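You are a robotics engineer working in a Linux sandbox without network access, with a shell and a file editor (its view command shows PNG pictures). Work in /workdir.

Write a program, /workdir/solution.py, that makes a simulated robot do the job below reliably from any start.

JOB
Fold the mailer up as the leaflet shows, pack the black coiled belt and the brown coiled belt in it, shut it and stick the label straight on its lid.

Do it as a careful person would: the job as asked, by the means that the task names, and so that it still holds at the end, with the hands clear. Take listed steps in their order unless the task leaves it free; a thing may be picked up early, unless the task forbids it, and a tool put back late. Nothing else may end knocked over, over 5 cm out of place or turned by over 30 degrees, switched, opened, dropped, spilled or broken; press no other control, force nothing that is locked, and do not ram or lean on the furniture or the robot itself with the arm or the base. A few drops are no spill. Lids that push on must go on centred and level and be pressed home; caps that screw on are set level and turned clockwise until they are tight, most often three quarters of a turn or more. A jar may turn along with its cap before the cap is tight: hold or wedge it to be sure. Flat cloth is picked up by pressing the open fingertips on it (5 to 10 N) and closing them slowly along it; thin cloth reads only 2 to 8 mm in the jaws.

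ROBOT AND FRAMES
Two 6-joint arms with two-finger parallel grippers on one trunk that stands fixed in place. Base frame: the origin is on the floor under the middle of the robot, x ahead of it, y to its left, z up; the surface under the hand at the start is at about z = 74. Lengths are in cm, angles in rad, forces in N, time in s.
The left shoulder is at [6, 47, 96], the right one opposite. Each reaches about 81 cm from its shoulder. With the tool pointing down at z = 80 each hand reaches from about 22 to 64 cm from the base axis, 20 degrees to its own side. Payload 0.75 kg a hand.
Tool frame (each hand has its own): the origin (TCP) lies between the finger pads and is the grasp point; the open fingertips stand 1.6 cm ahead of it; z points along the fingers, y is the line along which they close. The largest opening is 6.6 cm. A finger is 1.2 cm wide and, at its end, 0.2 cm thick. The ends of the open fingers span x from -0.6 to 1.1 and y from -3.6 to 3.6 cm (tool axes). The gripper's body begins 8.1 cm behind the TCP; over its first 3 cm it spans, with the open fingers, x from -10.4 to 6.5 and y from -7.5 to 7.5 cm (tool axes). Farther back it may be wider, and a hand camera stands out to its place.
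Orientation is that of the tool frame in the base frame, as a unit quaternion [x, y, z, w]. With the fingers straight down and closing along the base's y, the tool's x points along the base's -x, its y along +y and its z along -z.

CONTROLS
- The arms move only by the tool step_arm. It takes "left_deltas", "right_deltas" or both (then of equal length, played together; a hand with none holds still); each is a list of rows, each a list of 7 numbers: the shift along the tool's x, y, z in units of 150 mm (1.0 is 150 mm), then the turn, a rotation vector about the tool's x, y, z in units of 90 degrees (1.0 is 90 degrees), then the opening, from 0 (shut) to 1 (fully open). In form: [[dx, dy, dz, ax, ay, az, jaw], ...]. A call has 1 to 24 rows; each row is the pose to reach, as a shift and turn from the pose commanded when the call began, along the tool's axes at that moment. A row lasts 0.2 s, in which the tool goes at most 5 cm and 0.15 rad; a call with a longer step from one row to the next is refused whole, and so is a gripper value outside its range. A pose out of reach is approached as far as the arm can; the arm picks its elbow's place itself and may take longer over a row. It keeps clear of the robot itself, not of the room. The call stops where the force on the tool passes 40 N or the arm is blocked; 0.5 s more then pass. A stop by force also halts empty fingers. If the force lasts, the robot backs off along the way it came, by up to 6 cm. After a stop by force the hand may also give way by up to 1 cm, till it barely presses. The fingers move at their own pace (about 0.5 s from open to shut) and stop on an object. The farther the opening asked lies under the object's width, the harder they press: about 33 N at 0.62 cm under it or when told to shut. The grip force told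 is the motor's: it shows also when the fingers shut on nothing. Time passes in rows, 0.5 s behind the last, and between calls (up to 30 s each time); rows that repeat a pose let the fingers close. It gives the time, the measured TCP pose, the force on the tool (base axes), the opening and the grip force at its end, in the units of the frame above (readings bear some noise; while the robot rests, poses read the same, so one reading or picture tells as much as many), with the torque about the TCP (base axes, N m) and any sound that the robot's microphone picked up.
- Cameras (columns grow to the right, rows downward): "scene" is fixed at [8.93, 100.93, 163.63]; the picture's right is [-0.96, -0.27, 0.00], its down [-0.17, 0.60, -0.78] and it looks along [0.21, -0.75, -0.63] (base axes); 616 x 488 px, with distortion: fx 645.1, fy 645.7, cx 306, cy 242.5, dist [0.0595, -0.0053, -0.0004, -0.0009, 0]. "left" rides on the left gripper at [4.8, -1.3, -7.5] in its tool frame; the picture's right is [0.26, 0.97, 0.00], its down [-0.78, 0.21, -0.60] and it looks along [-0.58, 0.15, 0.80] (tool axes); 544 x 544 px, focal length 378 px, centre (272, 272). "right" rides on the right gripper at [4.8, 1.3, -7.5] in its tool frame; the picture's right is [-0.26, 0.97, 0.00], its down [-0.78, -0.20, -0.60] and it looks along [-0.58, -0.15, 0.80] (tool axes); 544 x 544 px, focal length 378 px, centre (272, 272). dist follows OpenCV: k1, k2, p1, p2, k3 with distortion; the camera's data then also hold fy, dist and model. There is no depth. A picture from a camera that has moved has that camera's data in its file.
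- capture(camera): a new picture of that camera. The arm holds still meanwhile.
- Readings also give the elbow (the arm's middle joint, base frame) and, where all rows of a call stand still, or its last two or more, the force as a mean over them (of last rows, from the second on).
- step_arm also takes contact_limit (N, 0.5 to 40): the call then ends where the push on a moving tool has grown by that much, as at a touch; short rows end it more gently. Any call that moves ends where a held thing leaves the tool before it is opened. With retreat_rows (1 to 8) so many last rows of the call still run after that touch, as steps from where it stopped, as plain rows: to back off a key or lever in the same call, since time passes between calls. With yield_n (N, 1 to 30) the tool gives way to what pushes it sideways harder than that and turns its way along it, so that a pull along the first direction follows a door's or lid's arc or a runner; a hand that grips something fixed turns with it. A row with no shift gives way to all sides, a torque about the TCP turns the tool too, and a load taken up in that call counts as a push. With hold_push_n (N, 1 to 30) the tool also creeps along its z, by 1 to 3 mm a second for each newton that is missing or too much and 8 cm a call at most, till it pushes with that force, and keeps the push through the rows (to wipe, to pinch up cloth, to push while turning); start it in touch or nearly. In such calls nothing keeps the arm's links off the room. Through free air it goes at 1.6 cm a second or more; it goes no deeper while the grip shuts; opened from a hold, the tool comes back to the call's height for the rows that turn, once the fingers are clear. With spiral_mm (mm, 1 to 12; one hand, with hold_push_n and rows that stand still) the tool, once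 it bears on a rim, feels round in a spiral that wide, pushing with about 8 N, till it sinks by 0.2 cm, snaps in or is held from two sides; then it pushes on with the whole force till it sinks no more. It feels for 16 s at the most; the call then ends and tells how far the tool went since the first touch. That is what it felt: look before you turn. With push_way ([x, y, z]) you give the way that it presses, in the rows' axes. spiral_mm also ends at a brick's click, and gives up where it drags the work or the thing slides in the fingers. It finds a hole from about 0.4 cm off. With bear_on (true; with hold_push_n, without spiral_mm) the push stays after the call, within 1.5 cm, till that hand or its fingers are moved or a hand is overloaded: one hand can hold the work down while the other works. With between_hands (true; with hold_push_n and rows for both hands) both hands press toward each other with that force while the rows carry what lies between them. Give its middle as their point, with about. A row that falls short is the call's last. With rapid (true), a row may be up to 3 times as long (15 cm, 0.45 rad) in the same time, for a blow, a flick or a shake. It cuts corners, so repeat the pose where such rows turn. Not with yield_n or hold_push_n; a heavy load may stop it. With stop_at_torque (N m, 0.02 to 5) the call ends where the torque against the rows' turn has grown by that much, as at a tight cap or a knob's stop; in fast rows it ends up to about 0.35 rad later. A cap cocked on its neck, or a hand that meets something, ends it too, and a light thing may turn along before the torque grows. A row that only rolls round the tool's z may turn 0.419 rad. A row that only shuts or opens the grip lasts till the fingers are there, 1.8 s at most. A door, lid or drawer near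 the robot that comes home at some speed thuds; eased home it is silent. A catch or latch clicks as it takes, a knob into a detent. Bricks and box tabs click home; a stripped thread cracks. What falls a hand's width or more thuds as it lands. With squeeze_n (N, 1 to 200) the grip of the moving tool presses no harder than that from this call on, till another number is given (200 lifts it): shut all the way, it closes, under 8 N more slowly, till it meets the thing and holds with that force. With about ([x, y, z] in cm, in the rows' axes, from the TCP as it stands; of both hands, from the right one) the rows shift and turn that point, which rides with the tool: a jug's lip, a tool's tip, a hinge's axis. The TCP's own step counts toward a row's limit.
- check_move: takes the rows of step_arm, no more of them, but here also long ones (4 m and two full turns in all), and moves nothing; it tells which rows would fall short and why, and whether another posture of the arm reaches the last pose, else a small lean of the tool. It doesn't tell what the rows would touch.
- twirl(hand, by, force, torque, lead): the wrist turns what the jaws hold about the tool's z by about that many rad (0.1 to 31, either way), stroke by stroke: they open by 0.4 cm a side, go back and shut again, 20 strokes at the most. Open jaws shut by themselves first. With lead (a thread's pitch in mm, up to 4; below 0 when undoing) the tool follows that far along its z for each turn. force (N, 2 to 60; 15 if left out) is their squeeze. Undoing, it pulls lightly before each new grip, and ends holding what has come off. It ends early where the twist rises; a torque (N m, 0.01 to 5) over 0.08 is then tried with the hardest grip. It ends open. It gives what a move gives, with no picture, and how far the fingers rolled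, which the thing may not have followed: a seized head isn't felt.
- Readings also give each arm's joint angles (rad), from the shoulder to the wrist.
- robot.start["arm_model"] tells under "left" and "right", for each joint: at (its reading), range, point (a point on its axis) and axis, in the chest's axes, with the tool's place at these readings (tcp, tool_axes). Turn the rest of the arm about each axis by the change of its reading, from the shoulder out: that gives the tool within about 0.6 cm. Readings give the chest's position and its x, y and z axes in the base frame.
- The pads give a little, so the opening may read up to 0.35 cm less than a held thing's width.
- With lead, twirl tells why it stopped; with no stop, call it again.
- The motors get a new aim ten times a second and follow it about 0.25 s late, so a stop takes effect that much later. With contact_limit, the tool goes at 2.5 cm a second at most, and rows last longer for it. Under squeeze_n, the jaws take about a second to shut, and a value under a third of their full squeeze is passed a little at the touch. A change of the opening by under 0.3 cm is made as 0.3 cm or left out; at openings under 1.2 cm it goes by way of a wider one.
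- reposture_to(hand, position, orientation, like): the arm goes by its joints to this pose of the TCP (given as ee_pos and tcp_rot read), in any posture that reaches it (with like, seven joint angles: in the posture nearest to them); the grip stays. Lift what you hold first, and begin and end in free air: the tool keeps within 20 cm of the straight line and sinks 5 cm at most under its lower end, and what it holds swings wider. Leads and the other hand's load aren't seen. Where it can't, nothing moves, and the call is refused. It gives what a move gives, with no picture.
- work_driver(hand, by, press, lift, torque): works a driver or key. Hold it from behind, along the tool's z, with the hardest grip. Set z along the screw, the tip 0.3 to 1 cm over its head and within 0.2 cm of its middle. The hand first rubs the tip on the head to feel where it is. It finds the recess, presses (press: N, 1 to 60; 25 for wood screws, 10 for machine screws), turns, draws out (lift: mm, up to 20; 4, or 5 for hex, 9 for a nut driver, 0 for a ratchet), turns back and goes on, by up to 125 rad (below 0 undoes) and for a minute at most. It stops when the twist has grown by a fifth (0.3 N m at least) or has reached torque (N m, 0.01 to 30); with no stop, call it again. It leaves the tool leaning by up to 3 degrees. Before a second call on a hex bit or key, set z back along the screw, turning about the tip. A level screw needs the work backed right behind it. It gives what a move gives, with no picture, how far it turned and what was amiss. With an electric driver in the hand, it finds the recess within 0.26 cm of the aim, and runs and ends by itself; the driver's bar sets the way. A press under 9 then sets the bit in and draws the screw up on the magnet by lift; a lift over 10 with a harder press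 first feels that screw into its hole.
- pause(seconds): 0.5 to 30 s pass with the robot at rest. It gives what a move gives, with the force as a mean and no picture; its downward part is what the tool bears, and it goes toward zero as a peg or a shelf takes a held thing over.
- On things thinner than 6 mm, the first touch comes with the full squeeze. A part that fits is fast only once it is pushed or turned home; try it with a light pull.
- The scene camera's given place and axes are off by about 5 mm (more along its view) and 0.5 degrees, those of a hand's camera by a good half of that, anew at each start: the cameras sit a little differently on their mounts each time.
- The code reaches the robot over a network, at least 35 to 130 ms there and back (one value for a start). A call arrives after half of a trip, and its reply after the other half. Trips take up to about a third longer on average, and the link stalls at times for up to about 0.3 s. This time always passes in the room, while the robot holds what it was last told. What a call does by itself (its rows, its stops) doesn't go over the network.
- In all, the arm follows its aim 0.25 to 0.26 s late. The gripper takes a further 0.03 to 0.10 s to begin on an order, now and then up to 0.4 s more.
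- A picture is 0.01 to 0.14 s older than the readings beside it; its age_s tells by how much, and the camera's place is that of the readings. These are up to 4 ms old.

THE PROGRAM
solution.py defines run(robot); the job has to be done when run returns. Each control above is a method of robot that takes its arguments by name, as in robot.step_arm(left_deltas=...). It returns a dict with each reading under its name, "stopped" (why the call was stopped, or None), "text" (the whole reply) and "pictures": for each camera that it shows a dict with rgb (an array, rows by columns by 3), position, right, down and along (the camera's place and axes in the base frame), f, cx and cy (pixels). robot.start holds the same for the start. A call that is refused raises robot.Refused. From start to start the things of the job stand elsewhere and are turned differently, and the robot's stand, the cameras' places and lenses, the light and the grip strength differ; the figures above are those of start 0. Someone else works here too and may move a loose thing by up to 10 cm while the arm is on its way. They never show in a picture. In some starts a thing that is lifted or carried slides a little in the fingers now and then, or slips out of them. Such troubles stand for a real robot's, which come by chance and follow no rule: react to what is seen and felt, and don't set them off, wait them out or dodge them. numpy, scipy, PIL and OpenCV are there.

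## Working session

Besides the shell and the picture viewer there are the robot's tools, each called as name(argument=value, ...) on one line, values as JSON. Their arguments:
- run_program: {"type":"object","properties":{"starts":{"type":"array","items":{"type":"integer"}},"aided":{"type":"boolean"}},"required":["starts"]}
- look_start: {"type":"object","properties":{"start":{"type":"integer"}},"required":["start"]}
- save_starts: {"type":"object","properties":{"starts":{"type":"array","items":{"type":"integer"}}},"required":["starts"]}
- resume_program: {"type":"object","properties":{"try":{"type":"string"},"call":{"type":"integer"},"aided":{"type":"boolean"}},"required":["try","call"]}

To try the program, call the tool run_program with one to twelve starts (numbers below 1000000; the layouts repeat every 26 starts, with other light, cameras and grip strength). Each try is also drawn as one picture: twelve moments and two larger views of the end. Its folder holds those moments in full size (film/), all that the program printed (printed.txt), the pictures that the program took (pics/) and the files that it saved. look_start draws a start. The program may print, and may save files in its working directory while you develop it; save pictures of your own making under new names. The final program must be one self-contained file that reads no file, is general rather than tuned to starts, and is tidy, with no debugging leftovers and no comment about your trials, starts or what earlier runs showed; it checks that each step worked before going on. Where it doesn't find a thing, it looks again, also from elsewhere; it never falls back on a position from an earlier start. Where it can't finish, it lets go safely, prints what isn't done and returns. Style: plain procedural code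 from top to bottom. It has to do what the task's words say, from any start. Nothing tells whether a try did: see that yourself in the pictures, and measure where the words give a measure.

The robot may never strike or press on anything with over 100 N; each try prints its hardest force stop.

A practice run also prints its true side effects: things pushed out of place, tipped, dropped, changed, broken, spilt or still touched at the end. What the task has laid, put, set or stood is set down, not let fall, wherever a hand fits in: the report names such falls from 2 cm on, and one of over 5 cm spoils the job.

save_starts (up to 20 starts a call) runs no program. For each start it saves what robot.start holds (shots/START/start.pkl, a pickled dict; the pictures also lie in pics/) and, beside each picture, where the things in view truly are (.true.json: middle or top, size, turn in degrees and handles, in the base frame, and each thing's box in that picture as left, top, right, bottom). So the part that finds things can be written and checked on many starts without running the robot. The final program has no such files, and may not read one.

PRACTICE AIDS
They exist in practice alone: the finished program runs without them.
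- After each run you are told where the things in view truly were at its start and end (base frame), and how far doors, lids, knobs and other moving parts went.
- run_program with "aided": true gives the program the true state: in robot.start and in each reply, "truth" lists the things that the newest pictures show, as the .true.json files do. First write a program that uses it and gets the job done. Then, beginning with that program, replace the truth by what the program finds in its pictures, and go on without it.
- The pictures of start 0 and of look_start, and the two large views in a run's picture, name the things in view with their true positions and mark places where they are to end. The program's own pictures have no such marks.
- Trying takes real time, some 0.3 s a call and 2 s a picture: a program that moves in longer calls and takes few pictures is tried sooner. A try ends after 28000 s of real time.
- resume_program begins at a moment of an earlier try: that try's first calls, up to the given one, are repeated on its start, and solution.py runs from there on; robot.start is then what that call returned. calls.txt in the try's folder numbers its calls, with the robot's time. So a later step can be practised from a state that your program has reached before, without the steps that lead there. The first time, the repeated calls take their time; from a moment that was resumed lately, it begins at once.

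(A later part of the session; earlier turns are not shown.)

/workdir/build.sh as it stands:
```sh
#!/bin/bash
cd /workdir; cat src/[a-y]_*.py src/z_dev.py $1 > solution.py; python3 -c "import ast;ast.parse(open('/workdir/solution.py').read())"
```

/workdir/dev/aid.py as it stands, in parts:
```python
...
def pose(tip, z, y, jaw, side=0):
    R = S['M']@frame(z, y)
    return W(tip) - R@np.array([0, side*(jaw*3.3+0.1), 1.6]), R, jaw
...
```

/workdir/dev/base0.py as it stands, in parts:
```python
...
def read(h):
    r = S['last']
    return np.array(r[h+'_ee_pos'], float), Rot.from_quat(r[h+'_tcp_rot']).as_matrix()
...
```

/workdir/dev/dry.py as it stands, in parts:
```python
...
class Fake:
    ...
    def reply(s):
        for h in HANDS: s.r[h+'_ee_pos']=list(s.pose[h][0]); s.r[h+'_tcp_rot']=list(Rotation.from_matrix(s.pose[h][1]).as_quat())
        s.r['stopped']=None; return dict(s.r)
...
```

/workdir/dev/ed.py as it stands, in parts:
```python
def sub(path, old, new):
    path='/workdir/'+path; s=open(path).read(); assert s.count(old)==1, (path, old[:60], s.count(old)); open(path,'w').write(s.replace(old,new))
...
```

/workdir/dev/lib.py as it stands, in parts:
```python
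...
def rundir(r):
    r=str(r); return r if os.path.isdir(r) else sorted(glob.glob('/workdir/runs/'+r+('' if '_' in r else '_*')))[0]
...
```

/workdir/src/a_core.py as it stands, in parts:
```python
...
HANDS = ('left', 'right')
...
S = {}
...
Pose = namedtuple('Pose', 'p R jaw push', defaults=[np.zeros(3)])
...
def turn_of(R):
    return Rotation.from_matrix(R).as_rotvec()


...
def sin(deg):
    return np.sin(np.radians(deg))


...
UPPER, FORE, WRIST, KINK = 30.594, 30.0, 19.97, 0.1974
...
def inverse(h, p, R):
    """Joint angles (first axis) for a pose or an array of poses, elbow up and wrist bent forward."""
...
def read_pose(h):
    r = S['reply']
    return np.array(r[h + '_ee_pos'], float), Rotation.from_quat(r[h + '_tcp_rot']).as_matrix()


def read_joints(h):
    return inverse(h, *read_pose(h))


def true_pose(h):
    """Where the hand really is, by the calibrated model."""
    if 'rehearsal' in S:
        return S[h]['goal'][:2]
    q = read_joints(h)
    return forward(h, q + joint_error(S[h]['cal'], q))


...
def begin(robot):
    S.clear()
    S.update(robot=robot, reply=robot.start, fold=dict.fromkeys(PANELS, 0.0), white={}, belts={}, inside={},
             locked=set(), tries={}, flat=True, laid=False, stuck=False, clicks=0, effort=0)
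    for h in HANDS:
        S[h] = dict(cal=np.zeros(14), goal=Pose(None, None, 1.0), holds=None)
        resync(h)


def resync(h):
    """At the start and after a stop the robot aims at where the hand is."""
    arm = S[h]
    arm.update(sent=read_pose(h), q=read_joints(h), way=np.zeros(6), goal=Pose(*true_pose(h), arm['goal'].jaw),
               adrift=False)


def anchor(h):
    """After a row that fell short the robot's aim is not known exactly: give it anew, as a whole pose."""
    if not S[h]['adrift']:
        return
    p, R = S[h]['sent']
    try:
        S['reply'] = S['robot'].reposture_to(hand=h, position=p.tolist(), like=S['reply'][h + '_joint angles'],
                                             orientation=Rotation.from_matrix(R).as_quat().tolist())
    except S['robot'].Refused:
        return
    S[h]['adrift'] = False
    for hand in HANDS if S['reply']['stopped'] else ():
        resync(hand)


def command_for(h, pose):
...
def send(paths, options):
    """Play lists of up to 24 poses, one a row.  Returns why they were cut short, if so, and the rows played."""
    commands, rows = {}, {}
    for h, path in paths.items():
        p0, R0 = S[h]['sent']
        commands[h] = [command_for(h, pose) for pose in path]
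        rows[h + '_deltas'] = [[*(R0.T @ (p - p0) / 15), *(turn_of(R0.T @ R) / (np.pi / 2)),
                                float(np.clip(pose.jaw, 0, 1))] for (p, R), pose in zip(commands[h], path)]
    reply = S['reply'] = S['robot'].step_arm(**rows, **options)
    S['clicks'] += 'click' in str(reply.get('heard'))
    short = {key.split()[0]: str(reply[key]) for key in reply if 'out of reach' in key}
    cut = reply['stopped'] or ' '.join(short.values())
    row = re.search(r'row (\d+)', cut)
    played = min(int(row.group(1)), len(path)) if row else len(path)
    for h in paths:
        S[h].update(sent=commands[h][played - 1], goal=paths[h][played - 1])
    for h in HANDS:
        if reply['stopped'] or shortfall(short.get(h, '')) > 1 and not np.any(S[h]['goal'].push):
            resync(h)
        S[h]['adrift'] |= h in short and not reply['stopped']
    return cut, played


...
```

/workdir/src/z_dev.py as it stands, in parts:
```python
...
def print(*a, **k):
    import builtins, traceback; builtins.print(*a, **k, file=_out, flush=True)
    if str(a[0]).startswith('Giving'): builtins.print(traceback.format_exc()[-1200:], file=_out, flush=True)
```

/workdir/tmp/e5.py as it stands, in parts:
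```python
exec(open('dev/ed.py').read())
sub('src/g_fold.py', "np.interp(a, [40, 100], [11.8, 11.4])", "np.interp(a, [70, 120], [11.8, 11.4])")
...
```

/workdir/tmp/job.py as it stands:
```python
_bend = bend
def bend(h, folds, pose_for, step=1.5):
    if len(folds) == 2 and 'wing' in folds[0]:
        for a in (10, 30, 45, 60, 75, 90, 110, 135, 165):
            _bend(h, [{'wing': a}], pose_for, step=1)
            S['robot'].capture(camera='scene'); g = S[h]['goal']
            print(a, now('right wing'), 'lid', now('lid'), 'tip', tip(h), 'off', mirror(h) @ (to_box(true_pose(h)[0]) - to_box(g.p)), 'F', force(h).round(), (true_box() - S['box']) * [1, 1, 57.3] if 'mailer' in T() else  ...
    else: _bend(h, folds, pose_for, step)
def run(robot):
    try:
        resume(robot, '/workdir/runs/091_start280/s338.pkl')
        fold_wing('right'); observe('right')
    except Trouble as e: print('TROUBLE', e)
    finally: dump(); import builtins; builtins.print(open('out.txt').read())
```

```bash
cd /workdir && cat > dev/drift.py <<'E'
"""python3 dev/drift.py RUN [hand]: offsets of free-air moves in the base frame"""
exec(open('/workdir/dev/lib.py').read())
M=pickle.load(open(rundir(sys.argv[1])+'/moves.pkl','rb')); np.set_printoptions(precision=1)
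for m in M:
    for h in sys.argv[2:] or HANDS:
        e=m[h]; g=Pose(*e['goal']); p,R=e['true']; t=e['tag'].split('/')[-1]
        if e['stopped']: print('#%d STOP'%e['call'],e['tag'],e['stopped'][:150])
        elif e['moved'] and t in('travel','park') and e['call']<400:
            print('#%d'%e['call'],h[0],t,'p',g.p.round(),'off',p-g.p,'rot',np.degrees(turn_of(R@g.R.T)),'read-sent',e['read'][0]-e['sent'][0])
E
python3 dev/drift.py 096_start288 left | cut -c1-220 | head -70; grep -n "anchor" src/*.py | head; grep -n -A28 "^def travel" src/*.py | cut -d- -f3- | cut -c1-150
```

```text
#46 l travel p [39. 22. 95.] off [-0.1  0.  -0. ] rot [-0.  -0.2 -0.3] read-sent [-0.2  0.3  0.1]
#48 l travel p [42. 20. 84.] off [0.1 0.  0.2] rot [ 0.  -0.3  0.3] read-sent [0.1 0.2 0.3]
#53 l travel p [49. 39. 80.] off [ 0.2 -0.1  0.1] rot [-0.3 -0.   0.3] read-sent [ 0.1 -0.2  0.2]
#57 l travel p [ 27.  36. 101.] off [0. 0. 0.] rot [-0.1 -0.1 -0. ] read-sent [ 0.3 -0.   0.1]
#58 l travel p [48. 24. 95.] off [-0.1  0.1  0.1] rot [-0.1  0.2 -0.3] read-sent [-0.3  0.   0.1]
#60 l travel p [49. 22. 86.] off [ 0.1 -0.1  0.2] rot [-0.1 -0.4  0.3] read-sent [ 0.3 -0.1  0.6]
#61 l travel p [49. 21. 84.] off [ 0.1 -0.1  0.2] rot [ 0.1 -0.2  0.1] read-sent [ 0.3 -0.1  0.6]
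#66 l travel p [59. 43. 80.] off [0.  0.1 0.2] rot [-0.6  0.2  0.5] read-sent [-0.2 -0.   0.2]
#70 l travel p [ 27.  36. 101.] off [ 0.1 -0.1 -0.1] rot [-0.  -0.2 -0. ] read-sent [ 0.4 -0.1  0. ]
#71 l travel p [21. 10. 99.] off [ 0.1  0.4 -0.3] rot [ 0.8 -0.5  0. ] read-sent [ 0.1  0.7 -0.2]
#73 l travel p [24. 22. 93.] off [ 0.1  0.1 -0. ] rot [ 0.3 -0.3  0.1] read-sent [ 0.3 -0.1  0.4]
#79 l travel p [33. 14. 79.] off [0.2 0.1 0.2] rot [ 0.1 -0.3  0.3] read-sent [0.1 0.4 0.3]
#88 l travel p [34. 14. 80.] off [0.3 0.1 0.2] rot [ 0.1 -0.5  0.2] read-sent [0.2 0.1 0.3]
#92 STOP fold_mailer/raise_back_wall/pick_up_back_wall stopped in row 3 (right hand): the force on the tool passed its limit at 40 N (the readings are from after the stop); the commanded pose is now the me
#111 l travel p [39. 16. 98.] off [-0.3 -0.5  0.4] rot [-0.7  0.  -0.4] read-sent [-0.1 -0.7 -0.1]
#113 l travel p [47. 25. 93.] off [-0.4 -0.6  0.4] rot [-0.6  0.2 -0.1] read-sent [-0.2 -0.7  0.8]
#119 l travel p [35.  4. 79.] off [-0.4 -0.3  0.3] rot [ 0.1 -0.1 -0.3] read-sent [-0.2 -0.5  0.8]
#130 l travel p [39. 15. 98.] off [-0.4 -0.5  0.4] rot [-0.4 -0.1 -0.2] read-sent [-0.5 -0.5 -0.6]
#132 l travel p [47. 24. 93.] off [-0.3 -0.6  0.5] rot [-0.8 -0.1  0.1] read-sent [-0.1 -0.8  0.9]
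#134 l travel p [34.  5. 79.] off [-0.2 -0.4  0.9] rot [-0.5 -0.4 -0. ] read-sent [-0.4 -0.3  1. ]
#143 l travel p [39. 15. 98.] off [-0.3 -0.5  0.5] rot [-0.6 -0.4 -0.3] read-sent [-0.4 -0.5 -0.6]
#145 l travel p [48. 25. 92.] off [-0.2 -0.6  0.4] rot [-0.7  0.1 -0.1] read-sent [-0.  -0.7  0.8]
#148 l travel p [ 27.  36. 101.] off [-0.3 -0.5  0.2] rot [-1.   0.1 -0.3] read-sent [-0.1 -0.6  0.3]
#150 l travel p [40. 27. 85.] off [-0.3 -0.7  0.5] rot [-0.8 -0.1 -0.2] read-sent [-0.5 -0.5  0.6]
#151 l travel p [45. 23. 79.] off [-0.3 -0.6  0.5] rot [-0.6 -0.1 -0.2] read-sent [-0.4 -0.4  0.6]
#166 l travel p [39. 16. 97.] off [-0.4 -0.5  0.5] rot [-0.7 -0.3 -0.5] read-sent [-0.4 -0.3  0.4]
#167 l travel p [39. 16. 98.] off [-0.4 -0.6  0.6] rot [-0.7 -0.4 -0.6] read-sent [-0.5 -0.4  0.7]
#169 l travel p [45. 28. 92.] off [-0.3 -0.5  0.4] rot [-0.7 -0.1  0.1] read-sent [-0.2 -0.6  0.9]
#175 l travel p [52. 23. 82.] off [-0.3 -1.   0.5] rot [-0.9  0.1 -0.4] read-sent [-0.4 -0.8  0.6]
#182 l travel p [38. 16. 98.] off [-0.4 -0.4  0.3] rot [-0.6 -0.1 -0.2] read-sent [-0.3 -0.4 -0.2]
#184 l travel p [45. 28. 92.] off [-0.3 -0.5  0.4] rot [-0.9  0.1  0. ] read-sent [-0.1 -0.6  0.8]
#191 l travel p [54. 24. 80.] off [-0.3 -1.   0.6] rot [-1.   0.  -0.4] read-sent [-0.4 -0.8  0.7]
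#197 l travel p [37. 24. 80.] off [-0.2 -0.9  0.5] rot [-1.1  0.2 -0.4] read-sent [-0.1 -0.9  0.2]
#203 l travel p [38. 16. 98.] off [-0.3 -0.5  0.5] rot [-0.6 -0.1 -0.4] read-sent [-0.3 -0.4 -0.5]
#205 l travel p [44. 28. 92.] off [-0.3 -0.6  0.3] rot [-0.7  0.  -0.1] read-sent [-0.2 -0.7  0.8]
#208 l travel p [ 27.  36. 101.] off [-0.4 -0.2  0.3] rot [-0.9 -0.  -0.2] read-sent [-0.1 -0.3  0.4]
#219 l travel p [42. 16. 98.] off [-0.4 -0.5  0.4] rot [-0.5  0.  -0.2] read-sent [-0.6 -0.3  0.5]
#221 l travel p [50. 28. 92.] off [-0.3 -0.6  0.5] rot [-0.7  0.1  0.1] read-sent [-0.4 -0.7  0.5]
#223 l travel p [ 27.  36. 101.] off [-0.3 -0.3  0.2] rot [-0.7 -0.  -0.2] read-sent [-0.1 -0.4  0.3]
#228 l travel p [43. 25. 80.] off [-0.3 -1.   0.6] rot [-1.  -0.2 -0.4] read-sent [-0.5 -0.8  0.7]
#234 l travel p [41. 17. 98.] off [-0.4 -0.7  0.5] rot [-0.6 -0.3 -0.3] read-sent [-0.5 -0.6 -0.6]
#236 l travel p [50. 27. 93.] off [-0.3 -0.6  0.3] rot [-0.7 -0.1 -0.1] read-sent [-0.1 -0.7  0.6]
#239 l travel p [ 27.  36. 101.] off [-0.4 -0.5  0.2] rot [-0.8 -0.1 -0.5] read-sent [-0.3 -0.5  0.3]
#249 l travel p [44. 18. 97.] off [-0.5 -0.5  0.5] rot [-0.7  0.  -0.7] read-sent [-0.6 -0.3  0.6]
#251 l travel p [53. 25. 93.] off [-0.3 -0.6  0.5] rot [-1.   0.1 -0.1] read-sent [-0.5 -0.7  0.5]
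#253 l travel p [ 27.  36. 101.] off [-0.4 -0.5  0.1] rot [-0.8  0.2 -0.4] read-sent [-0.2 -0.6  0.2]
#254 l travel p [ 27.  36. 101.] off [-0.4 -0.5  0.1] rot [-0.7  0.1 -0.4] read-sent [-0.2 -0.6  0.2]
#255 l travel p [ 27.  36. 101.] off [-0.4 -0.5  0.1] rot [-0.7  0.2 -0.4] read-sent [-0.2 -0.6  0.2]
#257 l travel p [49. 26. 82.] off [-0.3 -0.8  0.5] rot [-0.6 -0.  -0.4] read-sent [-0.6 -0.9  0.6]
#258 l travel p [53. 24. 79.] off [-0.1 -0.8  0.7] rot [-0.8 -0.2 -0.1] read-sent [-0.3 -0.9  0.7]
#274 l travel p [38. 15. 98.] off [-0.3 -0.5  0.6] rot [-0.5 -0.4 -0.4] read-sent [-0.3 -0.4 -0.3]
#276 l travel p [45. 26. 93.] off [-0.4 -0.5  0.4] rot [-0.7 -0.  -0.2] read-sent [-0.3 -0.6  0.8]
#282 l travel p [39. 24. 80.] off [-0.4 -0.9  0.5] rot [-0.8  0.2 -0.3] read-sent [ 0.  -1.   0.9]
#288 l travel p [38. 15. 98.] off [-0.4 -0.5  0.4] rot [-0.5 -0.1 -0.2] read-sent [-0.4 -0.4 -0.6]
#290 l travel p [45. 26. 93.] off [-0.4 -0.5  0.5] rot [-0.9 -0.1 -0.1] read-sent [-0.3 -0.6  0.9]
#292 l travel p [36. 11. 83.] off [-0.3 -0.5  0.6] rot [-0.5 -0.  -0.3] read-sent [-0.  -0.7  1.1]
#298 l travel p [38. 15. 98.] off [-0.5 -0.4  0.2] rot [-0.3  0.1 -0.2] read-sent [-0.4 -0.6 -0.1]
#300 l travel p [45. 26. 93.] off [-0.2 -0.6  0.4] rot [-0.8 -0.2 -0.1] read-sent [-0.4 -0.7  0.5]
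#302 l travel p [58. 22. 85.] off [-0.5 -0.8  0.6] rot [-0.8  0.1 -0.1] read-sent [-0.7 -0.8  0.6]
#308 l travel p [38. 15. 98.] off [-0.5 -0.4  0.3] rot [-0.6  0.2 -0.3] read-sent [-0.3 -0.5  0.1]
#310 l travel p [46. 26. 93.] off [-0.4 -0.6  0.4] rot [-0.7  0.2  0.1] read-sent [-0.6 -0.7  0.5]
#312 l travel p [45. 26. 79.] off [-0.4 -0.9  0.6] rot [-1.1  0.2 -0.4] read-sent [-0. -1.  1.]
#318 l travel p [45. 27. 81.] off [-0.2 -0.9  0.5] rot [-0.7 -0.  -0.1] read-sent [ 0.1 -1.   0.9]
#327 l travel p [38. 15. 98.] off [-0.5 -0.6  0.6] rot [-0.6 -0.3 -0.2] read-sent [-0.5 -0.5 -0.4]
#329 l travel p [45. 26. 93.] off [-0.3 -0.4  0.3] rot [-0.5  0.  -0.2] read-sent [-0.2 -0.6  0.7]
#332 l travel p [ 27.  36. 101.] off [-0.4 -0.5  0.2] rot [-0.9  0.1 -0.4] read-sent [-0.3 -0.5  0.4]
#343 l travel p [38. 15. 98.] off [-0.5 -0.5  0.4] rot [-0.5  0.1 -0.4] read-sent [-0.6 -0.2  0.5]
#345 l travel p [46. 26. 93.] off [-0.3 -0.6  0.4] rot [-0.9 -0.1 -0.3] read-sent [-0.5 -0.6  0.4]
#347 l travel p [ 27.  36. 101.] off [-0.4 -0.4  0.1] rot [-0.8 -0.  -0.5] read-sent [-0.2 -0.5  0.3]
#352 l travel p [45. 26. 79.] off [-0.2 -1.   0.4] rot [-0.9 -0.  -0.3] read-sent [-0.5 -1.   0.5]
src/a_core.py:160:def anchor(h):
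src/d_room.py:110:    anchor(h)
src/d_room.py:127:    anchor(h)
src/z_dev.py:34:        print('  ** anchor', tag())
src/d_room.py:105:def travel(h, pose):
    """Go to a pose through free air, by the clearest of some ways."""
    if 'rehearsal' in S:
        S[h]['goal'] = pose
        return S['rehearsal'][h].append(pose)
    anchor(h)
    first, measure, out = S[h]['goal']._replace(push=np.zeros(3)), crowding(h), SIDE[h] * box_axes()[:, 1]

    def cost(a, b):
        return measure(leg(h, a, b)).sum() + 0.05 * np.linalg.norm(b.p - a.p)

    def stand_offs(end):
        back, front = -end.R[:, 2], -box_axes()[:, 0]
        return [end._replace(p=end.p + by) for by in (0, 6 * Z, 7 * back, 13 * Z, 4 * back + 9 * out + 4 * Z,
                                                      6 * back + 13 * out + 10 * Z, 5 * back + 5 * front + 12 * Z)]
    starts, ends = [(cost(first, a), a) for a in stand_offs(first)], [(cost(b, pose), b) for b in stand_offs(pose)]
    best = (np.inf, None, None)
    for least, a, b in sorted([(c + d, a, b) for c, a in starts for d, b in ends], key=lambda way: way[0]):
        if least + 0.05 * np.linalg.norm(b.p - a.p) < best[0] - 0.2:
            best = min(best, (least + cost(a, b), a, b), key=lambda way: way[0])
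    _, a, b = best
    move(step=4, **{h: [way for way in (a, *leg(h, a, b)[1:-1:2], b, pose) if way is not first]})
    anchor(h)


def park(h):
    if 'room' not in S:
        move(step=4, **{h: park_pose(h)})
    elif 'rehearsal' not in S:
```

```bash
cd /workdir && cat > dev/drift2.py <<'E'
"""offsets of travels between stops"""
exec(open('/workdir/dev/lib.py').read())
np.set_printoptions(precision=1)
for d in sorted(sum([glob.glob('/workdir/runs/%s_*'%r) for r in sys.argv[1:]],[])):
    try: M=pickle.load(open(d+'/moves.pkl','rb'))
    except Exception: continue
    segs=[{h:[] for h in HANDS}]; why=['start']
    for m in M:
        if m['left']['stopped']:
            segs.append({h:[] for h in HANDS}); why.append('#%d %s %s'%(m['left']['call'],m['left']['tag'].split('/')[-1],m['left']['stopped'][:60])); full=m['left']['stopped']
        for h in HANDS:
            e=m[h]; g=Pose(*e['goal']); p,R=e['true']
            if e['moved'] and not e['stopped'] and e['tag'].endswith('travel'): segs[-1][h].append(p-g.p)
    for s,w in zip(segs,why):
        o={h:np.median(s[h],0) if len(s[h])>2 else np.zeros(3) for h in HANDS}
        if w!='start' and max(len(s[h]) for h in HANDS)>2 or max(abs(o[h]).max() for h in HANDS)>0.25: print(d[-12:],w,o['left'],o['right'])
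    if '288' in d: print(full)
E
python3 dev/drift2.py 087 091 096 | cut -c1-400
```

```text
087_start210 #530 clear_hands row 1 (row 1: joint 6 at its end (1 is at the shoulder); sho [-0.1  0.   0. ] [0. 0. 0.]
087_start210 #550 clear_hands row 1 (row 1: joint 6 at its end (1 is at the shoulder); sho [-0.   0.   0.1] [0. 0. 0.]
087_start210 #575 travel row 1 (row 1: joint 6 at its end (1 is at the shoulder); sho [-0.1  0.1 -0. ] [0. 0. 0.]
087_start210 #595 travel row 1 (row 1: joint 6 at its end (1 is at the shoulder); sho [-0.3  0.1  0.1] [0. 0. 0.]
087_start210 #612 travel row 1 (row 1: joint 6 at its end (1 is at the shoulder); sho [-0.2  0.1 -0.1] [0. 0. 0.]
087_start210 #627 travel row 3 (row 3: joint 6 at its end (1 is at the shoulder); sho [-0.1  0.1  0. ] [0. 0. 0.]
087_start215 #67 drag row 1 (row 1: the arm would meet the robot's body; short by  [-0.1  0.2 -0.7] [-0.1 -0.  -0. ]
087_start215 #112 pry stopped in row 6 (left hand): the force on the tool passed i [-0.   0.2 -0.1] [-0.1 -0.1  0.1]
087_start221 #321 roll_side_wall stopped in row 6 (right hand): the held thing left the tool; [-0.   0.1 -0.1] [-0.1 -0.1  0.1]
087_start222 #53 pick_up_belt stopped in row 4 (left hand): the held thing left the tool;  [-0.1  0.1  0.1] [ 0.  -0.1 -0.2]
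087_start223 #431 roll_side_wall stopped in row 6 (right hand): the held thing left the tool; [-0.2  0.1 -0.1] [-0.1 -0.1  0.1]
087_start224 #420 travel stopped in row 1 (left hand): the held thing left the tool;  [-0.1  0.1 -0.2] [ 0.  -0.  -0.3]
087_start226 #72 hold row 4 (row 4: the arm would meet the robot's body; short by  [-0.1 -0.  -0.1] [-0.3 -0.3 -0.8]
087_start226 #105 pick_up_back_wall stopped in row 4 (right hand): the force on the tool passed  [-0.1 -0.5  0.3] [-0.2 -0.   0. ]
087_start233 #18 calibrate row 1 (row 1: joint 6 at its end (1 is at the shoulder); sho [-0.  -0.   0.1] [-0.2 -0.1 -0.7]
087_start233 #111 pry stopped in row 5 (right hand): the force on the tool passed  [-0.1 -0.   0.1] [ 0.  -0.3 -0. ]
087_start233 #140 carry stopped in row 9 (right hand): the force on the tool passed  [-0.1 -0.1 -0.1] [-0.5 -0.1 -0.1]
087_start233 #554 carry stopped in row 9 (right hand): the force on the tool passed  [-0.2  0.3 -0.2] [-0.2 -0.1 -0.1]
087_start233 #848 carry stopped in row 14 (left hand): the force on the tool passed  [-0.2  0.1 -0.1] [ 0.2 -0.5 -0.1]
091_start275 #165 overfold_front_wall stopped in row 3 (left hand): the force on the tool passed i [-0.1  0.  -0.2] [-0.1 -0.1  0.1]
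096_start288 #92 pick_up_back_wall stopped in row 3 (right hand): the force on the tool passed  [-0.4 -0.5  0.4] [-0.2 -0.1 -0.1]
stopped in row 3 (right hand): the force on the tool passed its limit at 40 N (the readings are from after the stop); the commanded pose is now the measured one
096_start293 start [ 0.1  0.1 -0.3] [-0.1 -0.   0. ]
```

```bash
cd /workdir && cp -r src tmp/src_v7 && python3 - <<'E'
exec(open('dev/ed.py').read())
p='src/a_core.py'
sub(p,'''        S[h] = dict(cal=np.zeros(14), goal=Pose(None, None, 1.0), holds=None)
''','''        S[h] = dict(cal=np.zeros(14), goal=Pose(None, None, 1.0), holds=None, adrift=False)
''')
sub(p,'''    """At the start and after a stop the robot aims at where the hand is."""
    arm = S[h]
    arm.update(sent=read_pose(h), q=read_joints(h), way=np.zeros(6), goal=Pose(*true_pose(h), arm['goal'].jaw),
               adrift=False)
''','''    """At the start and after a stop the robot aims at about where the hand is."""
    arm = S[h]
    arm.update(sent=read_pose(h), q=read_joints(h), way=np.zeros(6), goal=Pose(*true_pose(h), arm['goal'].jaw))
''')
sub(p,'''    """After a row that fell short the robot's aim is not known exactly: give it anew, as a whole pose."""''',
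'''    """After a stop or a row that fell short the robot's aim is not known exactly: give it anew, as a whole pose."""''')
sub(p,'''    S[h]['adrift'] = False
    for hand in HANDS if S['reply']['stopped'] else ():
        resync(hand)
''','''    S[h]['adrift'] = False
    for hand in HANDS if S['reply']['stopped'] else ():
        resync(hand)
        S[hand]['adrift'] = True
''')
sub(p,'''        S[h]['adrift'] |= h in short and not reply['stopped']
''','''        S[h]['adrift'] |= h in short or bool(reply['stopped'])
''')
E
cat dev/rs.sh; sed -n 1,60p src/a_core.py | head -30; grep -n -A12 "^def park" src/d_room.py
```

```text
#!/bin/bash
# dev/rs.sh STATE 'statements': builds a solution that goes on from a saved state
cd /workdir; cat > tmp/job.py <<EOT
def run(robot):
    try:
        resume(robot, '/workdir/runs/$1.pkl')
        $2
    except Trouble as e: print('TROUBLE', e)
    finally: dump(); import builtins; builtins.print(open('out.txt').read())
EOT
./build.sh tmp/job.py
"""Fold a roll-end mailer, pack two coiled belts in it, shut it and label it.

Lengths are in cm.  The box frame has its origin on the table under the middle of the
mailer's floor, X towards the lid, Y to the left and Z up.
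"""
import copy
import re
from collections import namedtuple

import cv2
import numpy as np
from scipy.ndimage import distance_transform_edt, map_coordinates
from scipy.optimize import least_squares, minimize
from scipy.spatial import cKDTree
from scipy.spatial.transform import Rotation

HANDS = ('left', 'right')
SIDE = {'left': 1, 'right': -1}
OTHER = {'left': 'right', 'right': 'left'}
TABLE = 74.0
X, Y, Z = np.eye(3)
S = {}
# A hand's true place and axes, its opening, and the force that it is to exert (base frame).
Pose = namedtuple('Pose', 'p R jaw push', defaults=[np.zeros(3)])


class Trouble(Exception):
    """A step did not work out."""


130:def park(h):
131-    if 'room' not in S:
132-        move(step=4, **{h: park_pose(h)})
133-    elif 'rehearsal' not in S:
134-        travel(h, park_pose(h)._replace(jaw=float(S[h]['holds'] != 'label')))
135-
136-
137-# ---------------------------------------------------------------- finding room for a step
138-
139-def rehearse(steps, sliding=False):
140-    """Think steps through: the poses that each hand would take and the points that the mailer would cover."""
141-    before = dict(S)
142-    S.update({key: copy.copy(S[key]) for key in ('fold', 'belts', 'locked', 'tries', *HANDS)},
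```

```bash
cd /workdir && dev/rs.sh 096_start288/s114 "S['left']['adrift'] = S['right']['adrift'] = True; fold_first_corner()" && tail -8 solution.py
```

```text
    import builtins, traceback; builtins.print(*a, **k, file=_out, flush=True)
    if str(a[0]).startswith('Giving'): builtins.print(traceback.format_exc()[-1200:], file=_out, flush=True)
def run(robot):
    try:
        resume(robot, '/workdir/runs/096_start288/s114.pkl')
        S['left']['adrift'] = S['right']['adrift'] = True; fold_first_corner()
    except Trouble as e: print('TROUBLE', e)
    finally: dump(); import builtins; builtins.print(open('out.txt').read())
```

resume_program(try="096_start288", call=114, aided=true)

```text
start 288: the program ran to its end; ended at 1023 s after 295 calls; force stops 6, the hardest at 46 N; side effects: pk box is still touched; picture: runs/097_start288/film.png
truly, at the start (base frame, cm): mailer middle [25.0, 2.1, 74.1], turned -92.0 degrees; coiled belt middle [50.4, 24.0, 74.9], turned 82.0 degrees; mailer inside top [25.4, 2.1, 74.3], turned -92.0 degrees; coiled belt middle [40.7, 21.7, 74.9], turned 128.0 degrees; label middle [32.5, -27.9, 81.5], turned -67.0 degrees; coiled belt middle [38.4, 35.8, 74.9], turned -130.0 degrees; mailer left lid wing middle [41.4, 11.4, 74.1], turned to 0.0 degrees (shut 90.0, open 0.0); mailer left back ear middle [33.3, 12.6, 74.1], turned to 0.0 degrees (shut 90.0, open 0.0); mailer right outer wall middle [24.6, -9.7, 74.1], turned to -0.0 degrees (shut 90.0, open 0.0); mailer right back ear middle [32.6, -8.9, 74.1], turned to 0.0 degrees (shut 90.0, open 0.0); mailer right wall top middle [24.5, -13.0, 74.1], turned to -0.0 degrees (shut 90.0, open 0.0); mailer left inner wall middle [25.6, 20.4,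 74.1], turned to -0.0 degrees (shut 90.0, open 0.0); mailer right inner wall middle [24.4, -16.2, 74.1], turned to -0.0 degrees (shut 90.0, open 0.0); mailer left wall top middle [25.5, 17.2, 74.1], turned to -0.0 degrees (shut 90.0, open 0.0); mailer right front ear middle [16.7, -8.4, 74.1], turned to -0.0 degrees (shut 90.0, open 0.0); mailer back wall middle [33.1, 1.8, 74.1], turned to -0.0 degrees (shut 90.0, open 0.0)
truly, at the end (base frame, cm): mailer middle [47.4, 7.4, 74.1], turned -91.0 degrees; coiled belt middle [59.6, 43.8, 74.9], turned 82.0 degrees; mailer inside top [47.8, 7.4, 74.3], turned -91.0 degrees; coiled belt middle [49.4, 39.9, 74.9], turned 128.0 degrees; label middle [32.5, -27.9, 81.5], turned -67.0 degrees; mailer right outer wall middle [47.3, -4.4, 74.2], turned to 0.4 degrees (shut 90.0, open 0.0); mailer right front ear middle [41.9, -3.3, 77.0], turned to -3.2 degrees (shut 90.0, open 0.0); mailer right wall top middle [47.2, -7.7, 74.2], turned to -0.2 degrees (shut 90.0, open 0.0); mailer right back ear middle [52.8, -3.4, 76.9], turned to -6.2 degrees (shut 90.0, open 0.0); mailer front wall middle [42.2, 7.4, 77.1], turned to 88.3 degrees (shut 90.0, open 0.0); mailer right inner wall middle [47.2, -10.9, 74.2], turned to 0.1 degrees (shut 90.0, open 0.0); mailer back wall middle [52.7, 7.3, 77.1], turned to 88.5 degrees (shut 90.0, open 0.0); mailer right lid wing middle [52.6, -2.6, 85.1], turned to 0.2 degrees (shut 90.0, open 0.0); mailer left lid wing middle [52.9, 17.1, 85.1], turned to 1.4 degrees (shut 90.0, open 0.0); mailer lid middle [52.8, 7.3, 85.0], turned to 1.2 degrees (shut 90.0, open 0.0); mailer left wall top middle [47.6, 15.9, 80.1], turned to 86.8 degrees (shut 90.0, open 0.0)
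truly, parts that move: mailer left lid wing turns from 90 (shut) to 0 (open) degrees: 0 at the start, 0 to 14 on the way, 1.4 at the end; mailer left back ear turns from 90 (shut) to 0 (open) degrees: 0 at the start, -69.5 to 161.6 on the way, 89.4 at the end; mailer right outer wall turns from 90 (shut) to 0 (open) degrees: -0 at the start, -10.2 to 0.7 on the way, 0.4 at the end; mailer right back ear turns from 90 (shut) to 0 (open) degrees: 0 at the start, -17.3 to 0.3 on the way, -6.2 at the end; mailer right wall top turns from 90 (shut) to 0 (open) degrees: -0 at the start, -0.5 to 3.1 on the way, -0.2 at the end; mailer left inner wall turns from 90 (shut) to 0 (open) degrees: -0 at the start, -0 to 111.9 on the way, 92.5 at the end; mailer right inner wall turns from 90 (shut) to 0 (open) degrees: -0 at the start, -0 to 4.4 on the way, 0.1 at the end; mailer left wall top turns from 90 (shut) to 0 (open) degrees: -0 at the start, -1 to 86.8 on the way, 86.8 at the end
nt_wall t=405 #177 | front=81 lfe=-3 rfe=-4 
  >> overfold_back_wall ('left',) [46.1  8.2  1.6] 0.06
  ** anchor anchor/reposture_to
    stand_back_wall/drag drag ([-3, 18], np.float64(0.1)) ([-3, 18], np.float64(0.1))
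    stand_back_wall/drag lags [ 0.1  -0.38  0.02] [0.3 0.1 0. ] [ -5.24   3.5  -20.99] [  3.44   1.95 -13.17]
stand_back_wall t=459 #199 |  
stand_back_wall t=508 #214 moved [-0.7  0.2  2.7] | lbe=-19 rbe=-4 
build_side t=567 #235 moved [-0.4  0.3  3.1] | front=75 back=75 lbe=98 
build_side/right_long_walls t=592 #245 | front=82 
Trying to lock the left wall: right front wall did not work
recover t=621 #256 |  
recover t=637 #261 |  
  ** right_back_wall/travel t=652 stopped in row 4 (right hand) : the force on the tool passed its limit at 44 N (the readings are from 
  ** anchor anchor/reposture_to
build_side/right_long_walls t=684 #279 |  
  >> press_side_wall ('left',) [46.5  7.4 -0.2] 0.0
  ** anchor anchor/reposture_to
    build_side/drag drag ([-3, 18], np.float64(0.1)) ([-3, 18], np.float64(0.1))
    build_side/drag lags [ 0.37 -0.23  0.  ] [0.11 0.29 0.02] [  3.66  -1.41 -13.06] [ -4.14  -4.74 -20.99]
build_side t=742 #301 | back=81 
  ** lift_side_wall/pry t=760 stopped in row 6 (left hand) : the force on the tool passed its limit at 40 N (the readings are from 
Trying to lock the left wall: stopped in row 6 (left hand): the force on the tool passed its limit at 40 N (the readings are from after the stop); the commanded pose is now the measured one
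  ** anchor anchor/reposture_to
  ** anchor anchor/reposture_to
recover t=787 #322 |  
recover t=804 #327 |  
build_side/right_long_walls t=847 #342 | front=82 
build_side/right_long_walls t=885 #352 |  
    lift_side_wall/pry pry 0.02 50.0 0.16
  ** lift_side_wall/scoop t=912 stopped in row 8 (right hand) : the force on the tool passed its limit at 46 N (the readings are from 
  ** anchor anchor/reposture_to
build_side t=944 #377 | lo=54 lt=44 li=6 
    build_side/roll_side_wall closed [-1.44  5.3   4.04]
    roll_side_wall/latch_side_wall squeezed 0.85 [-1.62  8.56  1.58]
    roll_side_wall/latch_side_wall drawn 0.85 [-1.69  8.58  1.46]
    roll_side_wall/latch_side_wall drawn 0.85 [-1.41  8.58  1.52]
    roll_side_wall/latch_side_wall drawn 0.82 [-1.38  8.56  1.72]
    roll_side_wall/latch_side_wall drawn 0.88 [-1.51  8.59  1.32]
build_side t=1000 #401 |   ERR:lt=88/71 ERR:li=90/108
  ** build_side/press_side_wall t=1012 heard : click
build_side t=1022 #408 | front=89 back=88 lbe=90
```

```bash
cd /workdir && head -22 runs/097_start288/out.txt | cut -c1-200; python3 dev/drift.py 097_start288 | cut -c1-170 | head -50; grep -h "anchor" runs/08[7]_*/out.txt runs/09[16]_*/out.txt | sort | uniq -c; grep -l anchor runs/0[89]*/out.txt; grep -n reposture runs/097_start288/calls.txt | head -3 | cut -c1-400
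```

```text
  ** anchor anchor/reposture_to
  ** anchor anchor/reposture_to
  ** pry_front_wall/pry t=275 stopped in row 6 (left hand) : the force on the tool passed its limit at 40 N (the readings are from 
Trying to stand the front wall up: stopped in row 6 (left hand): the force on the tool passed its limit at 40 N (the readings are from after the stop); the commanded pose is now the measured one
  ** anchor anchor/reposture_to
  ** anchor anchor/reposture_to
recover t=304 #137 |  
recover t=318 #142 |  
    pry_front_wall/pry pry -0.1 66.0 -1.12
stand_front_wall t=363 #162 |  
  ** stand_front_wall/overfold_front_wall t=380 stopped in row 1 (right hand) : the force on the tool passed its limit at 40 N (the readings are from 
  ** anchor anchor/reposture_to
stand_front_wall t=405 #177 | front=81 lfe=-3 rfe=-4 
  >> overfold_back_wall ('left',) [46.1  8.2  1.6] 0.06
  ** anchor anchor/reposture_to
    stand_back_wall/drag drag ([-3, 18], np.float64(0.1)) ([-3, 18], np.float64(0.1))
    stand_back_wall/drag lags [ 0.1  -0.38  0.02] [0.3 0.1 0. ] [ -5.24   3.5  -20.99] [  3.44   1.95 -13.17]
stand_back_wall t=459 #199 |  
stand_back_wall t=508 #214 moved [-0.7  0.2  2.7] | lbe=-19 rbe=-4 
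build_side t=567 #235 moved [-0.4  0.3  3.1] | front=75 back=75 lbe=98 
build_side/right_long_walls t=592 #245 | front=82 
Trying to lock the left wall: right front wall did not work
#116 r travel p [48. -3. 79.] off [-0.7 -0.2 -1. ] rot [-0.7  0.9  0.5] read-sent [-0.7 -0.5 -0.9]
#121 l travel p [35.  4. 79.] off [-0.4  0.5 -0.9] rot [ 1.1  0.7 -0.1] read-sent [-0.2  0.3 -0.5]
#124 STOP stand_front_wall/pry_front_wall/pry stopped in row 6 (left hand): the force on the tool passed its limit at 40 N (the readings are from after the stop); the com
#124 STOP stand_front_wall/pry_front_wall/pry stopped in row 6 (left hand): the force on the tool passed its limit at 40 N (the readings are from after the stop); the com
#127 l travel p [ 27.  36. 101.] off [-0.1  0.1 -0.5] rot [ 0.5  0.8 -0.1] read-sent [ 0.1 -0.1 -0.4]
#131 r travel p [ 27. -36. 101.] off [-0.1 -0.2 -0.5] rot [-0.7  0.8 -0.1] read-sent [ 0.1  0.  -0.4]
#132 r travel p [34. -7. 98.] off [-0.1 -0.  -0.8] rot [-0.8  0.6 -0.1] read-sent [-0.1 -0.2 -0.7]
#133 r travel p [36.  0. 98.] off [-0.1 -0.  -0.8] rot [-1.   0.7  0.1] read-sent [-0.  -0.3 -0.8]
#135 r travel p [ 41. -13.  93.] off [-0.1 -0.3 -1. ] rot [-0.9  1.   0. ] read-sent [-0.1 -0.2 -1.6]
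#136 r travel p [ 42. -14.  92.] off [-0.2 -0.3 -0.9] rot [-0.8  0.9 -0.1] read-sent [-0.2 -0.1 -1.5]
#138 r travel p [ 27. -36. 101.] off [-0.   0.  -0.5] rot [-0.4  1.1 -0.1] read-sent [ 0.2  0.1 -0.3]
#139 l travel p [40. 14. 98.] off [-0.1  0.1 -1. ] rot [0.8 0.9 0.1] read-sent [-0.2  0.4 -0.9]
#141 l travel p [48. 25. 92.] off [-0.1  0.2 -0.8] rot [0.6 1.  0.1] read-sent [-0.3  0.1 -0.8]
#143 l travel p [ 27.  36. 101.] off [-0.1  0.1 -0.5] rot [0.4 0.9 0.2] read-sent [ 0.1  0.  -0.4]
#144 r travel p [48. -3. 79.] off [-0.5 -0.1 -0.9] rot [-0.9  0.9  0.3] read-sent [-0.5 -0.3 -0.9]
#148 l travel p [35.  4. 79.] off [-0.3  0.3 -0.8] rot [ 1.1  0.6 -0.3] read-sent [-0.2  0.5 -0.7]
#159 l travel p [39. 15. 98.] off [-0.1  0.2 -0.9] rot [ 1.1  0.7 -0.1] read-sent [-0.2  0.2 -1.9]
#161 l travel p [47. 24. 93.] off [-0.1  0.2 -0.7] rot [0.8 1.  0.1] read-sent [ 0.1  0.  -0.4]
#163 l travel p [35.  5. 79.] off [-0.4  0.4 -0.8] rot [ 1.1  0.5 -0.1] read-sent [-0.1  0.2 -0.3]
#168 STOP stand_front_wall/overfold_front_wall stopped in row 1 (right hand): the force on the tool passed its limit at 40 N (the readings are from after the stop); the c
#168 STOP stand_front_wall/overfold_front_wall stopped in row 1 (right hand): the force on the tool passed its limit at 40 N (the readings are from after the stop); the c
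#174 l travel p [40. 15. 98.] off [-0.1  0.2 -0.9] rot [ 0.8  0.9 -0.2] read-sent [-0.2  0.2 -2. ]
#176 l travel p [49. 25. 92.] off [-0.2  0.2 -0.8] rot [ 0.5  1.1 -0.1] read-sent [-0.   0.  -0.5]
#179 l travel p [ 27.  36. 101.] off [-0.2  0.1 -0.4] rot [ 0.5  0.9 -0. ] read-sent [-0.   0.1 -0.3]
#181 r travel p [ 27. -36. 101.] off [-0.1  0.  -0.5] rot [-0.4  1.1  0.1] read-sent [ 0.1  0.2 -0.3]
#182 l travel p [40. 28. 86.] off [-0.3  0.1 -0.6] rot [0.6 1.  0.1] read-sent [-0.5  0.3 -0.5]
#183 l travel p [46. 24. 79.] off [-0.4  0.2 -0.7] rot [ 0.5  0.8 -0.2] read-sent [-0.6  0.4 -0.7]
#187 r travel p [ 40. -12.  79.] off [-0.3 -0.3 -0.7] rot [-0.6  0.6  0. ] read-sent [-0.  -0.1 -0.3]
#194 r travel p [ 27. -36. 101.] off [ 0.   0.1 -0.4] rot [-0.6  1.1 -0.1] read-sent [ 0.2  0.2 -0.3]
#195 l travel p [38. 17. 97.] off [-0.1  0.2 -0.6] rot [0.6 0.7 0.1] read-sent [-0.2  0.4 -0.9]
#196 l travel p [38. 16. 98.] off [-0.2  0.2 -0.8] rot [ 0.6  0.6 -0.2] read-sent [-0.2  0.3 -0.7]
#198 l travel p [45. 28. 93.] off [-0.2  0.2 -0.8] rot [0.6 1.3 0.3] read-sent [-0.1  0.1 -0.4]
#200 r travel p [47. -9. 79.] off [-0.4 -0.2 -0.8] rot [-0.7  1.  -0.1] read-sent [-0.5 -0.4 -0.7]
#204 l travel p [52. 24. 82.] off [-0.5  0.1 -0.9] rot [ 0.5  1.2 -0.2] read-sent [-0.7  0.2 -0.9]
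#211 l travel p [39. 17. 98.] off [-0.3  0.2 -0.8] rot [ 0.6  0.9 -0.3] read-sent [-0.1  0.1 -1.3]
#213 l travel p [45. 28. 93.] off [-0.2  0.3 -0.7] rot [0.5 1.2 0.2] read-sent [-0.1  0.2 -0.3]
#216 r travel p [46.  1. 79.] off [-0.3 -0.2 -1. ] rot [-0.9  0.7  0.5] read-sent [-0.4 -0.4 -1. ]
#220 l travel p [54. 25. 80.] off [-0.5  0.1 -0.6] rot [ 0.2  0.9 -0.4] read-sent [-0.7  0.3 -0.6]
#226 l travel p [36. 25. 80.] off [-0.3  0.3 -0.5] rot [ 0.3  0.9 -0.1] read-sent [-0.2  0.3 -0.8]
#232 l travel p [38. 16. 98.] off [-0.2 -0.  -0.8] rot [ 0.7  1.  -0.2] read-sent [-0.2  0.1 -1.8]
#234 l travel p [43. 28. 93.] off [-0.3  0.2 -0.7] rot [0.6 1.1 0. ] read-sent [-0.1  0.  -0.3]
#236 l travel p [36. 12. 83.] off [-0.4  0.5 -0.7] rot [ 0.8  0.6 -0.1] read-sent [-0.2  0.3 -0.2]
#242 l travel p [37. 16. 98.] off [-0.1  0.2 -0.9] rot [0.7 1.1 0.1] read-sent [-0.1  0.  -1.2]
#244 l travel p [42. 28. 93.] off [-0.2  0.2 -0.8] rot [0.6 1.  0.4] read-sent [-0.4  0.2 -0.7]
#247 l travel p [ 27.  36. 101.] off [-0.1  0.1 -0.5] rot [ 0.4  0.9 -0.2] read-sent [ 0.1  0.  -0.4]
#250 r travel p [ 27. -36. 101.] off [-0.1 -0.1 -0.3] rot [-0.4  0.9 -0. ] read-sent [ 0.   0.1 -0.2]
#251 r travel p [35. -7. 98.] off [-0.1 -0.1 -0.8] rot [-1.   0.7 -0. ] read-sent [-0.1 -0.3 -0.7]
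#252 r travel p [37.  2. 98.] off [-0.1 -0.  -0.9] rot [-0.9  0.8  0.1] read-sent [-0.  -0.3 -0.9]
#254 r travel p [44. -9. 96.] off [ 0.  -0.2 -0.9] rot [-0.9  0.8 -0.3] read-sent [ 0.  -0.1 -0.5]
#255 r travel p [ 47. -10.  93.] off [-0.1 -0.2 -0.9] rot [-0.9  1.1  0. ] read-sent [-0.1 -0.  -0.5]
      3   ** anchor anchor/reposture_to
runs/086_start0/out.txt
runs/087_start215/out.txt
runs/087_start226/out.txt
runs/087_start233/out.txt
runs/097_start288/out.txt
116:116 258.6 s reposture_to
121:121 266.6 s reposture_to
127:127 277.0 s reposture_to
```

```bash
cd /workdir && cat > dev/droop.py <<'E'
exec(open('/workdir/dev/lib.py').read())
np.set_printoptions(precision=1,linewidth=170)
def rows(d,c0,c1,hands):
    M=pickle.load(open(rundir(d)+'/moves.pkl','rb')); out=[]
    for m in M:
        for h in hands:
            e=m[h]; g=Pose(*e['goal']); p,R=e['true']
            if e['moved'] and not e['stopped'] and e['tag'].endswith('travel') and c0<=e['call']<c1:
                q=inverse(h,g.p,g.R); r=inverse(h,p,R)-q
                if abs(r).max()<0.06: out.append((*r*1000,np.sin(q[1]+KINK)+0.6*np.sin(q[1]+q[2]),np.sin(q[1]+q[2]),*(p-g.p)))
    return np.array(out)
for d,c0,c1,hs in [('097_start288',0,999,['left']),('097_start288',0,999,['right']),('087_start215',72,112,['left']),('087_start226',75,105,['right']),('087_start233',22,111,['right'])]+[('096_start%d'%s,40,999,[h]) for s in (286,287,290,293,294) for h in HANDS]:
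    A=rows(d,c0,c1,hs)
    if len(A)<3: continue
    B=np.c_[np.ones(len(A)),A[:,6]-1]; k=np.linalg.lstsq(B,A[:,:6],rcond=None)[0]
    print(d,hs[0][0],len(A),'mean',A[:,:6].mean(0),'sd',A[:,:6].std(0),'slope',k[1,1:3],'load %.2f'%A[:,6].mean(),'xyz mm',A[:,8:].mean(0)*10)
E
python3 dev/droop.py
```

```text
097_start288 l 63 mean [ 1.  11.1  8.4  1.4 -1.1  0.4] sd [2.8 3.6 3.9 4.2 3.6 4.4] slope [-1.1  0.8] load 0.98 xyz mm [-2.3  1.7 -7.3]
097_start288 r 32 mean [-0.2 11.9  5.2 -1.1  1.9  1.1] sd [2.5 4.1 4.  5.7 3.4 5.2] slope [-1.4 -0.4] load 1.02 xyz mm [-1.9 -1.4 -7.1]
087_start215 l 10 mean [ 0.  13.   6.4  1.  -0.5 -1.3] sd [1.5 2.5 3.6 3.3 3.8 2.9] slope [-2.7 -6.4] load 0.76 xyz mm [-1.3  2.1 -6.9]
087_start226 r 4 mean [ 0.3 11.7  9.  -3.3 -0.5  2.5] sd [3.1 0.8 2.  3.3 2.1 4.5] slope [0.7 1.1] load 0.89 xyz mm [-2.8 -2.6 -7.8]
087_start233 r 9 mean [ 0.4 11.1  5.   1.2 -0.   0.4] sd [2.1 4.5 4.8 5.4 4.8 5.7] slope [ 8.  -2.8] load 0.95 xyz mm [-2.3 -1.1 -6.7]
096_start286 l 105 mean [-1.  -2.7  2.6  6.1  1.3 -3.8] sd [2.9 3.7 4.6 7.2 5.1 6.8] slope [ 1.2 -5.4] load 0.97 xyz mm [-0.2  0.8  0.3]
096_start286 r 65 mean [-0.9 -2.   1.9  3.8  1.2 -0.8] sd [4.5 4.1 7.2 5.7 4.8 5.5] slope [  4.9 -12.5] load 1.11 xyz mm [-0.9  0.1  0.3]
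096_start287 l 107 mean [ 0.8 -1.5  5.9 -2.8  0.5  1.9] sd [3.7 3.8 5.4 6.8 4.9 7.1] slope [ 0.1 -3.1] load 0.95 xyz mm [-1.3  0.6 -0.9]
096_start287 r 62 mean [-0.7 -0.5  1.9  5.4  0.6 -2.7] sd [4.2 3.5 5.5 5.9 4.9 6. ] slope [ 3.3 -8.4] load 1.04 xyz mm [-0.9  0.4 -0.2]
096_start290 l 108 mean [ 1.   0.5  1.1 -4.6  2.7  2.3] sd [2.9 3.1 4.5 5.8 4.4 6. ] slope [ 1.9 -6. ] load 0.91 xyz mm [-0.6 -0.1 -0.4]
096_start290 r 62 mean [-1.4 -1.9  1.4  2.7  1.9 -0.5] sd [4.8 4.2 5.6 7.1 5.3 6.7] slope [ 1.  -8.5] load 1.10 xyz mm [-0.3 -0.2  0.7]
096_start293 l 106 mean [-1.2  6.4 -2.2 13.2  2.7 -7.4] sd [3.1 5.1 5.9 6.8 5.8 6.5] slope [ 0.7 -7.2] load 0.93 xyz mm [ 0.9  1.2 -2.6]
096_start293 r 73 mean [-1.6 -2.6  4.5  8.4 -0.2 -4.6] sd [6.1 5.4 4.9 6.9 6.5 8.3] slope [ 1.  -7.6] load 0.91 xyz mm [-1.3  0.3  0.1]
096_start294 l 112 mean [ 0.   2.3 -2.  -3.   3.8  0.5] sd [2.8 2.3 4.8 5.4 4.5 5.4] slope [  2.2 -11.1] load 0.99 xyz mm [-0.4 -0.4 -0.4]
096_start294 r 67 mean [-1.2 -1.8  2.7  2.6  0.4 -1.5] sd [3.9 2.7 4.2 5.3 4.3 5.2] slope [ 5.  -8.3] load 1.01 xyz mm [-0.6 -0.2 -0.1]
```

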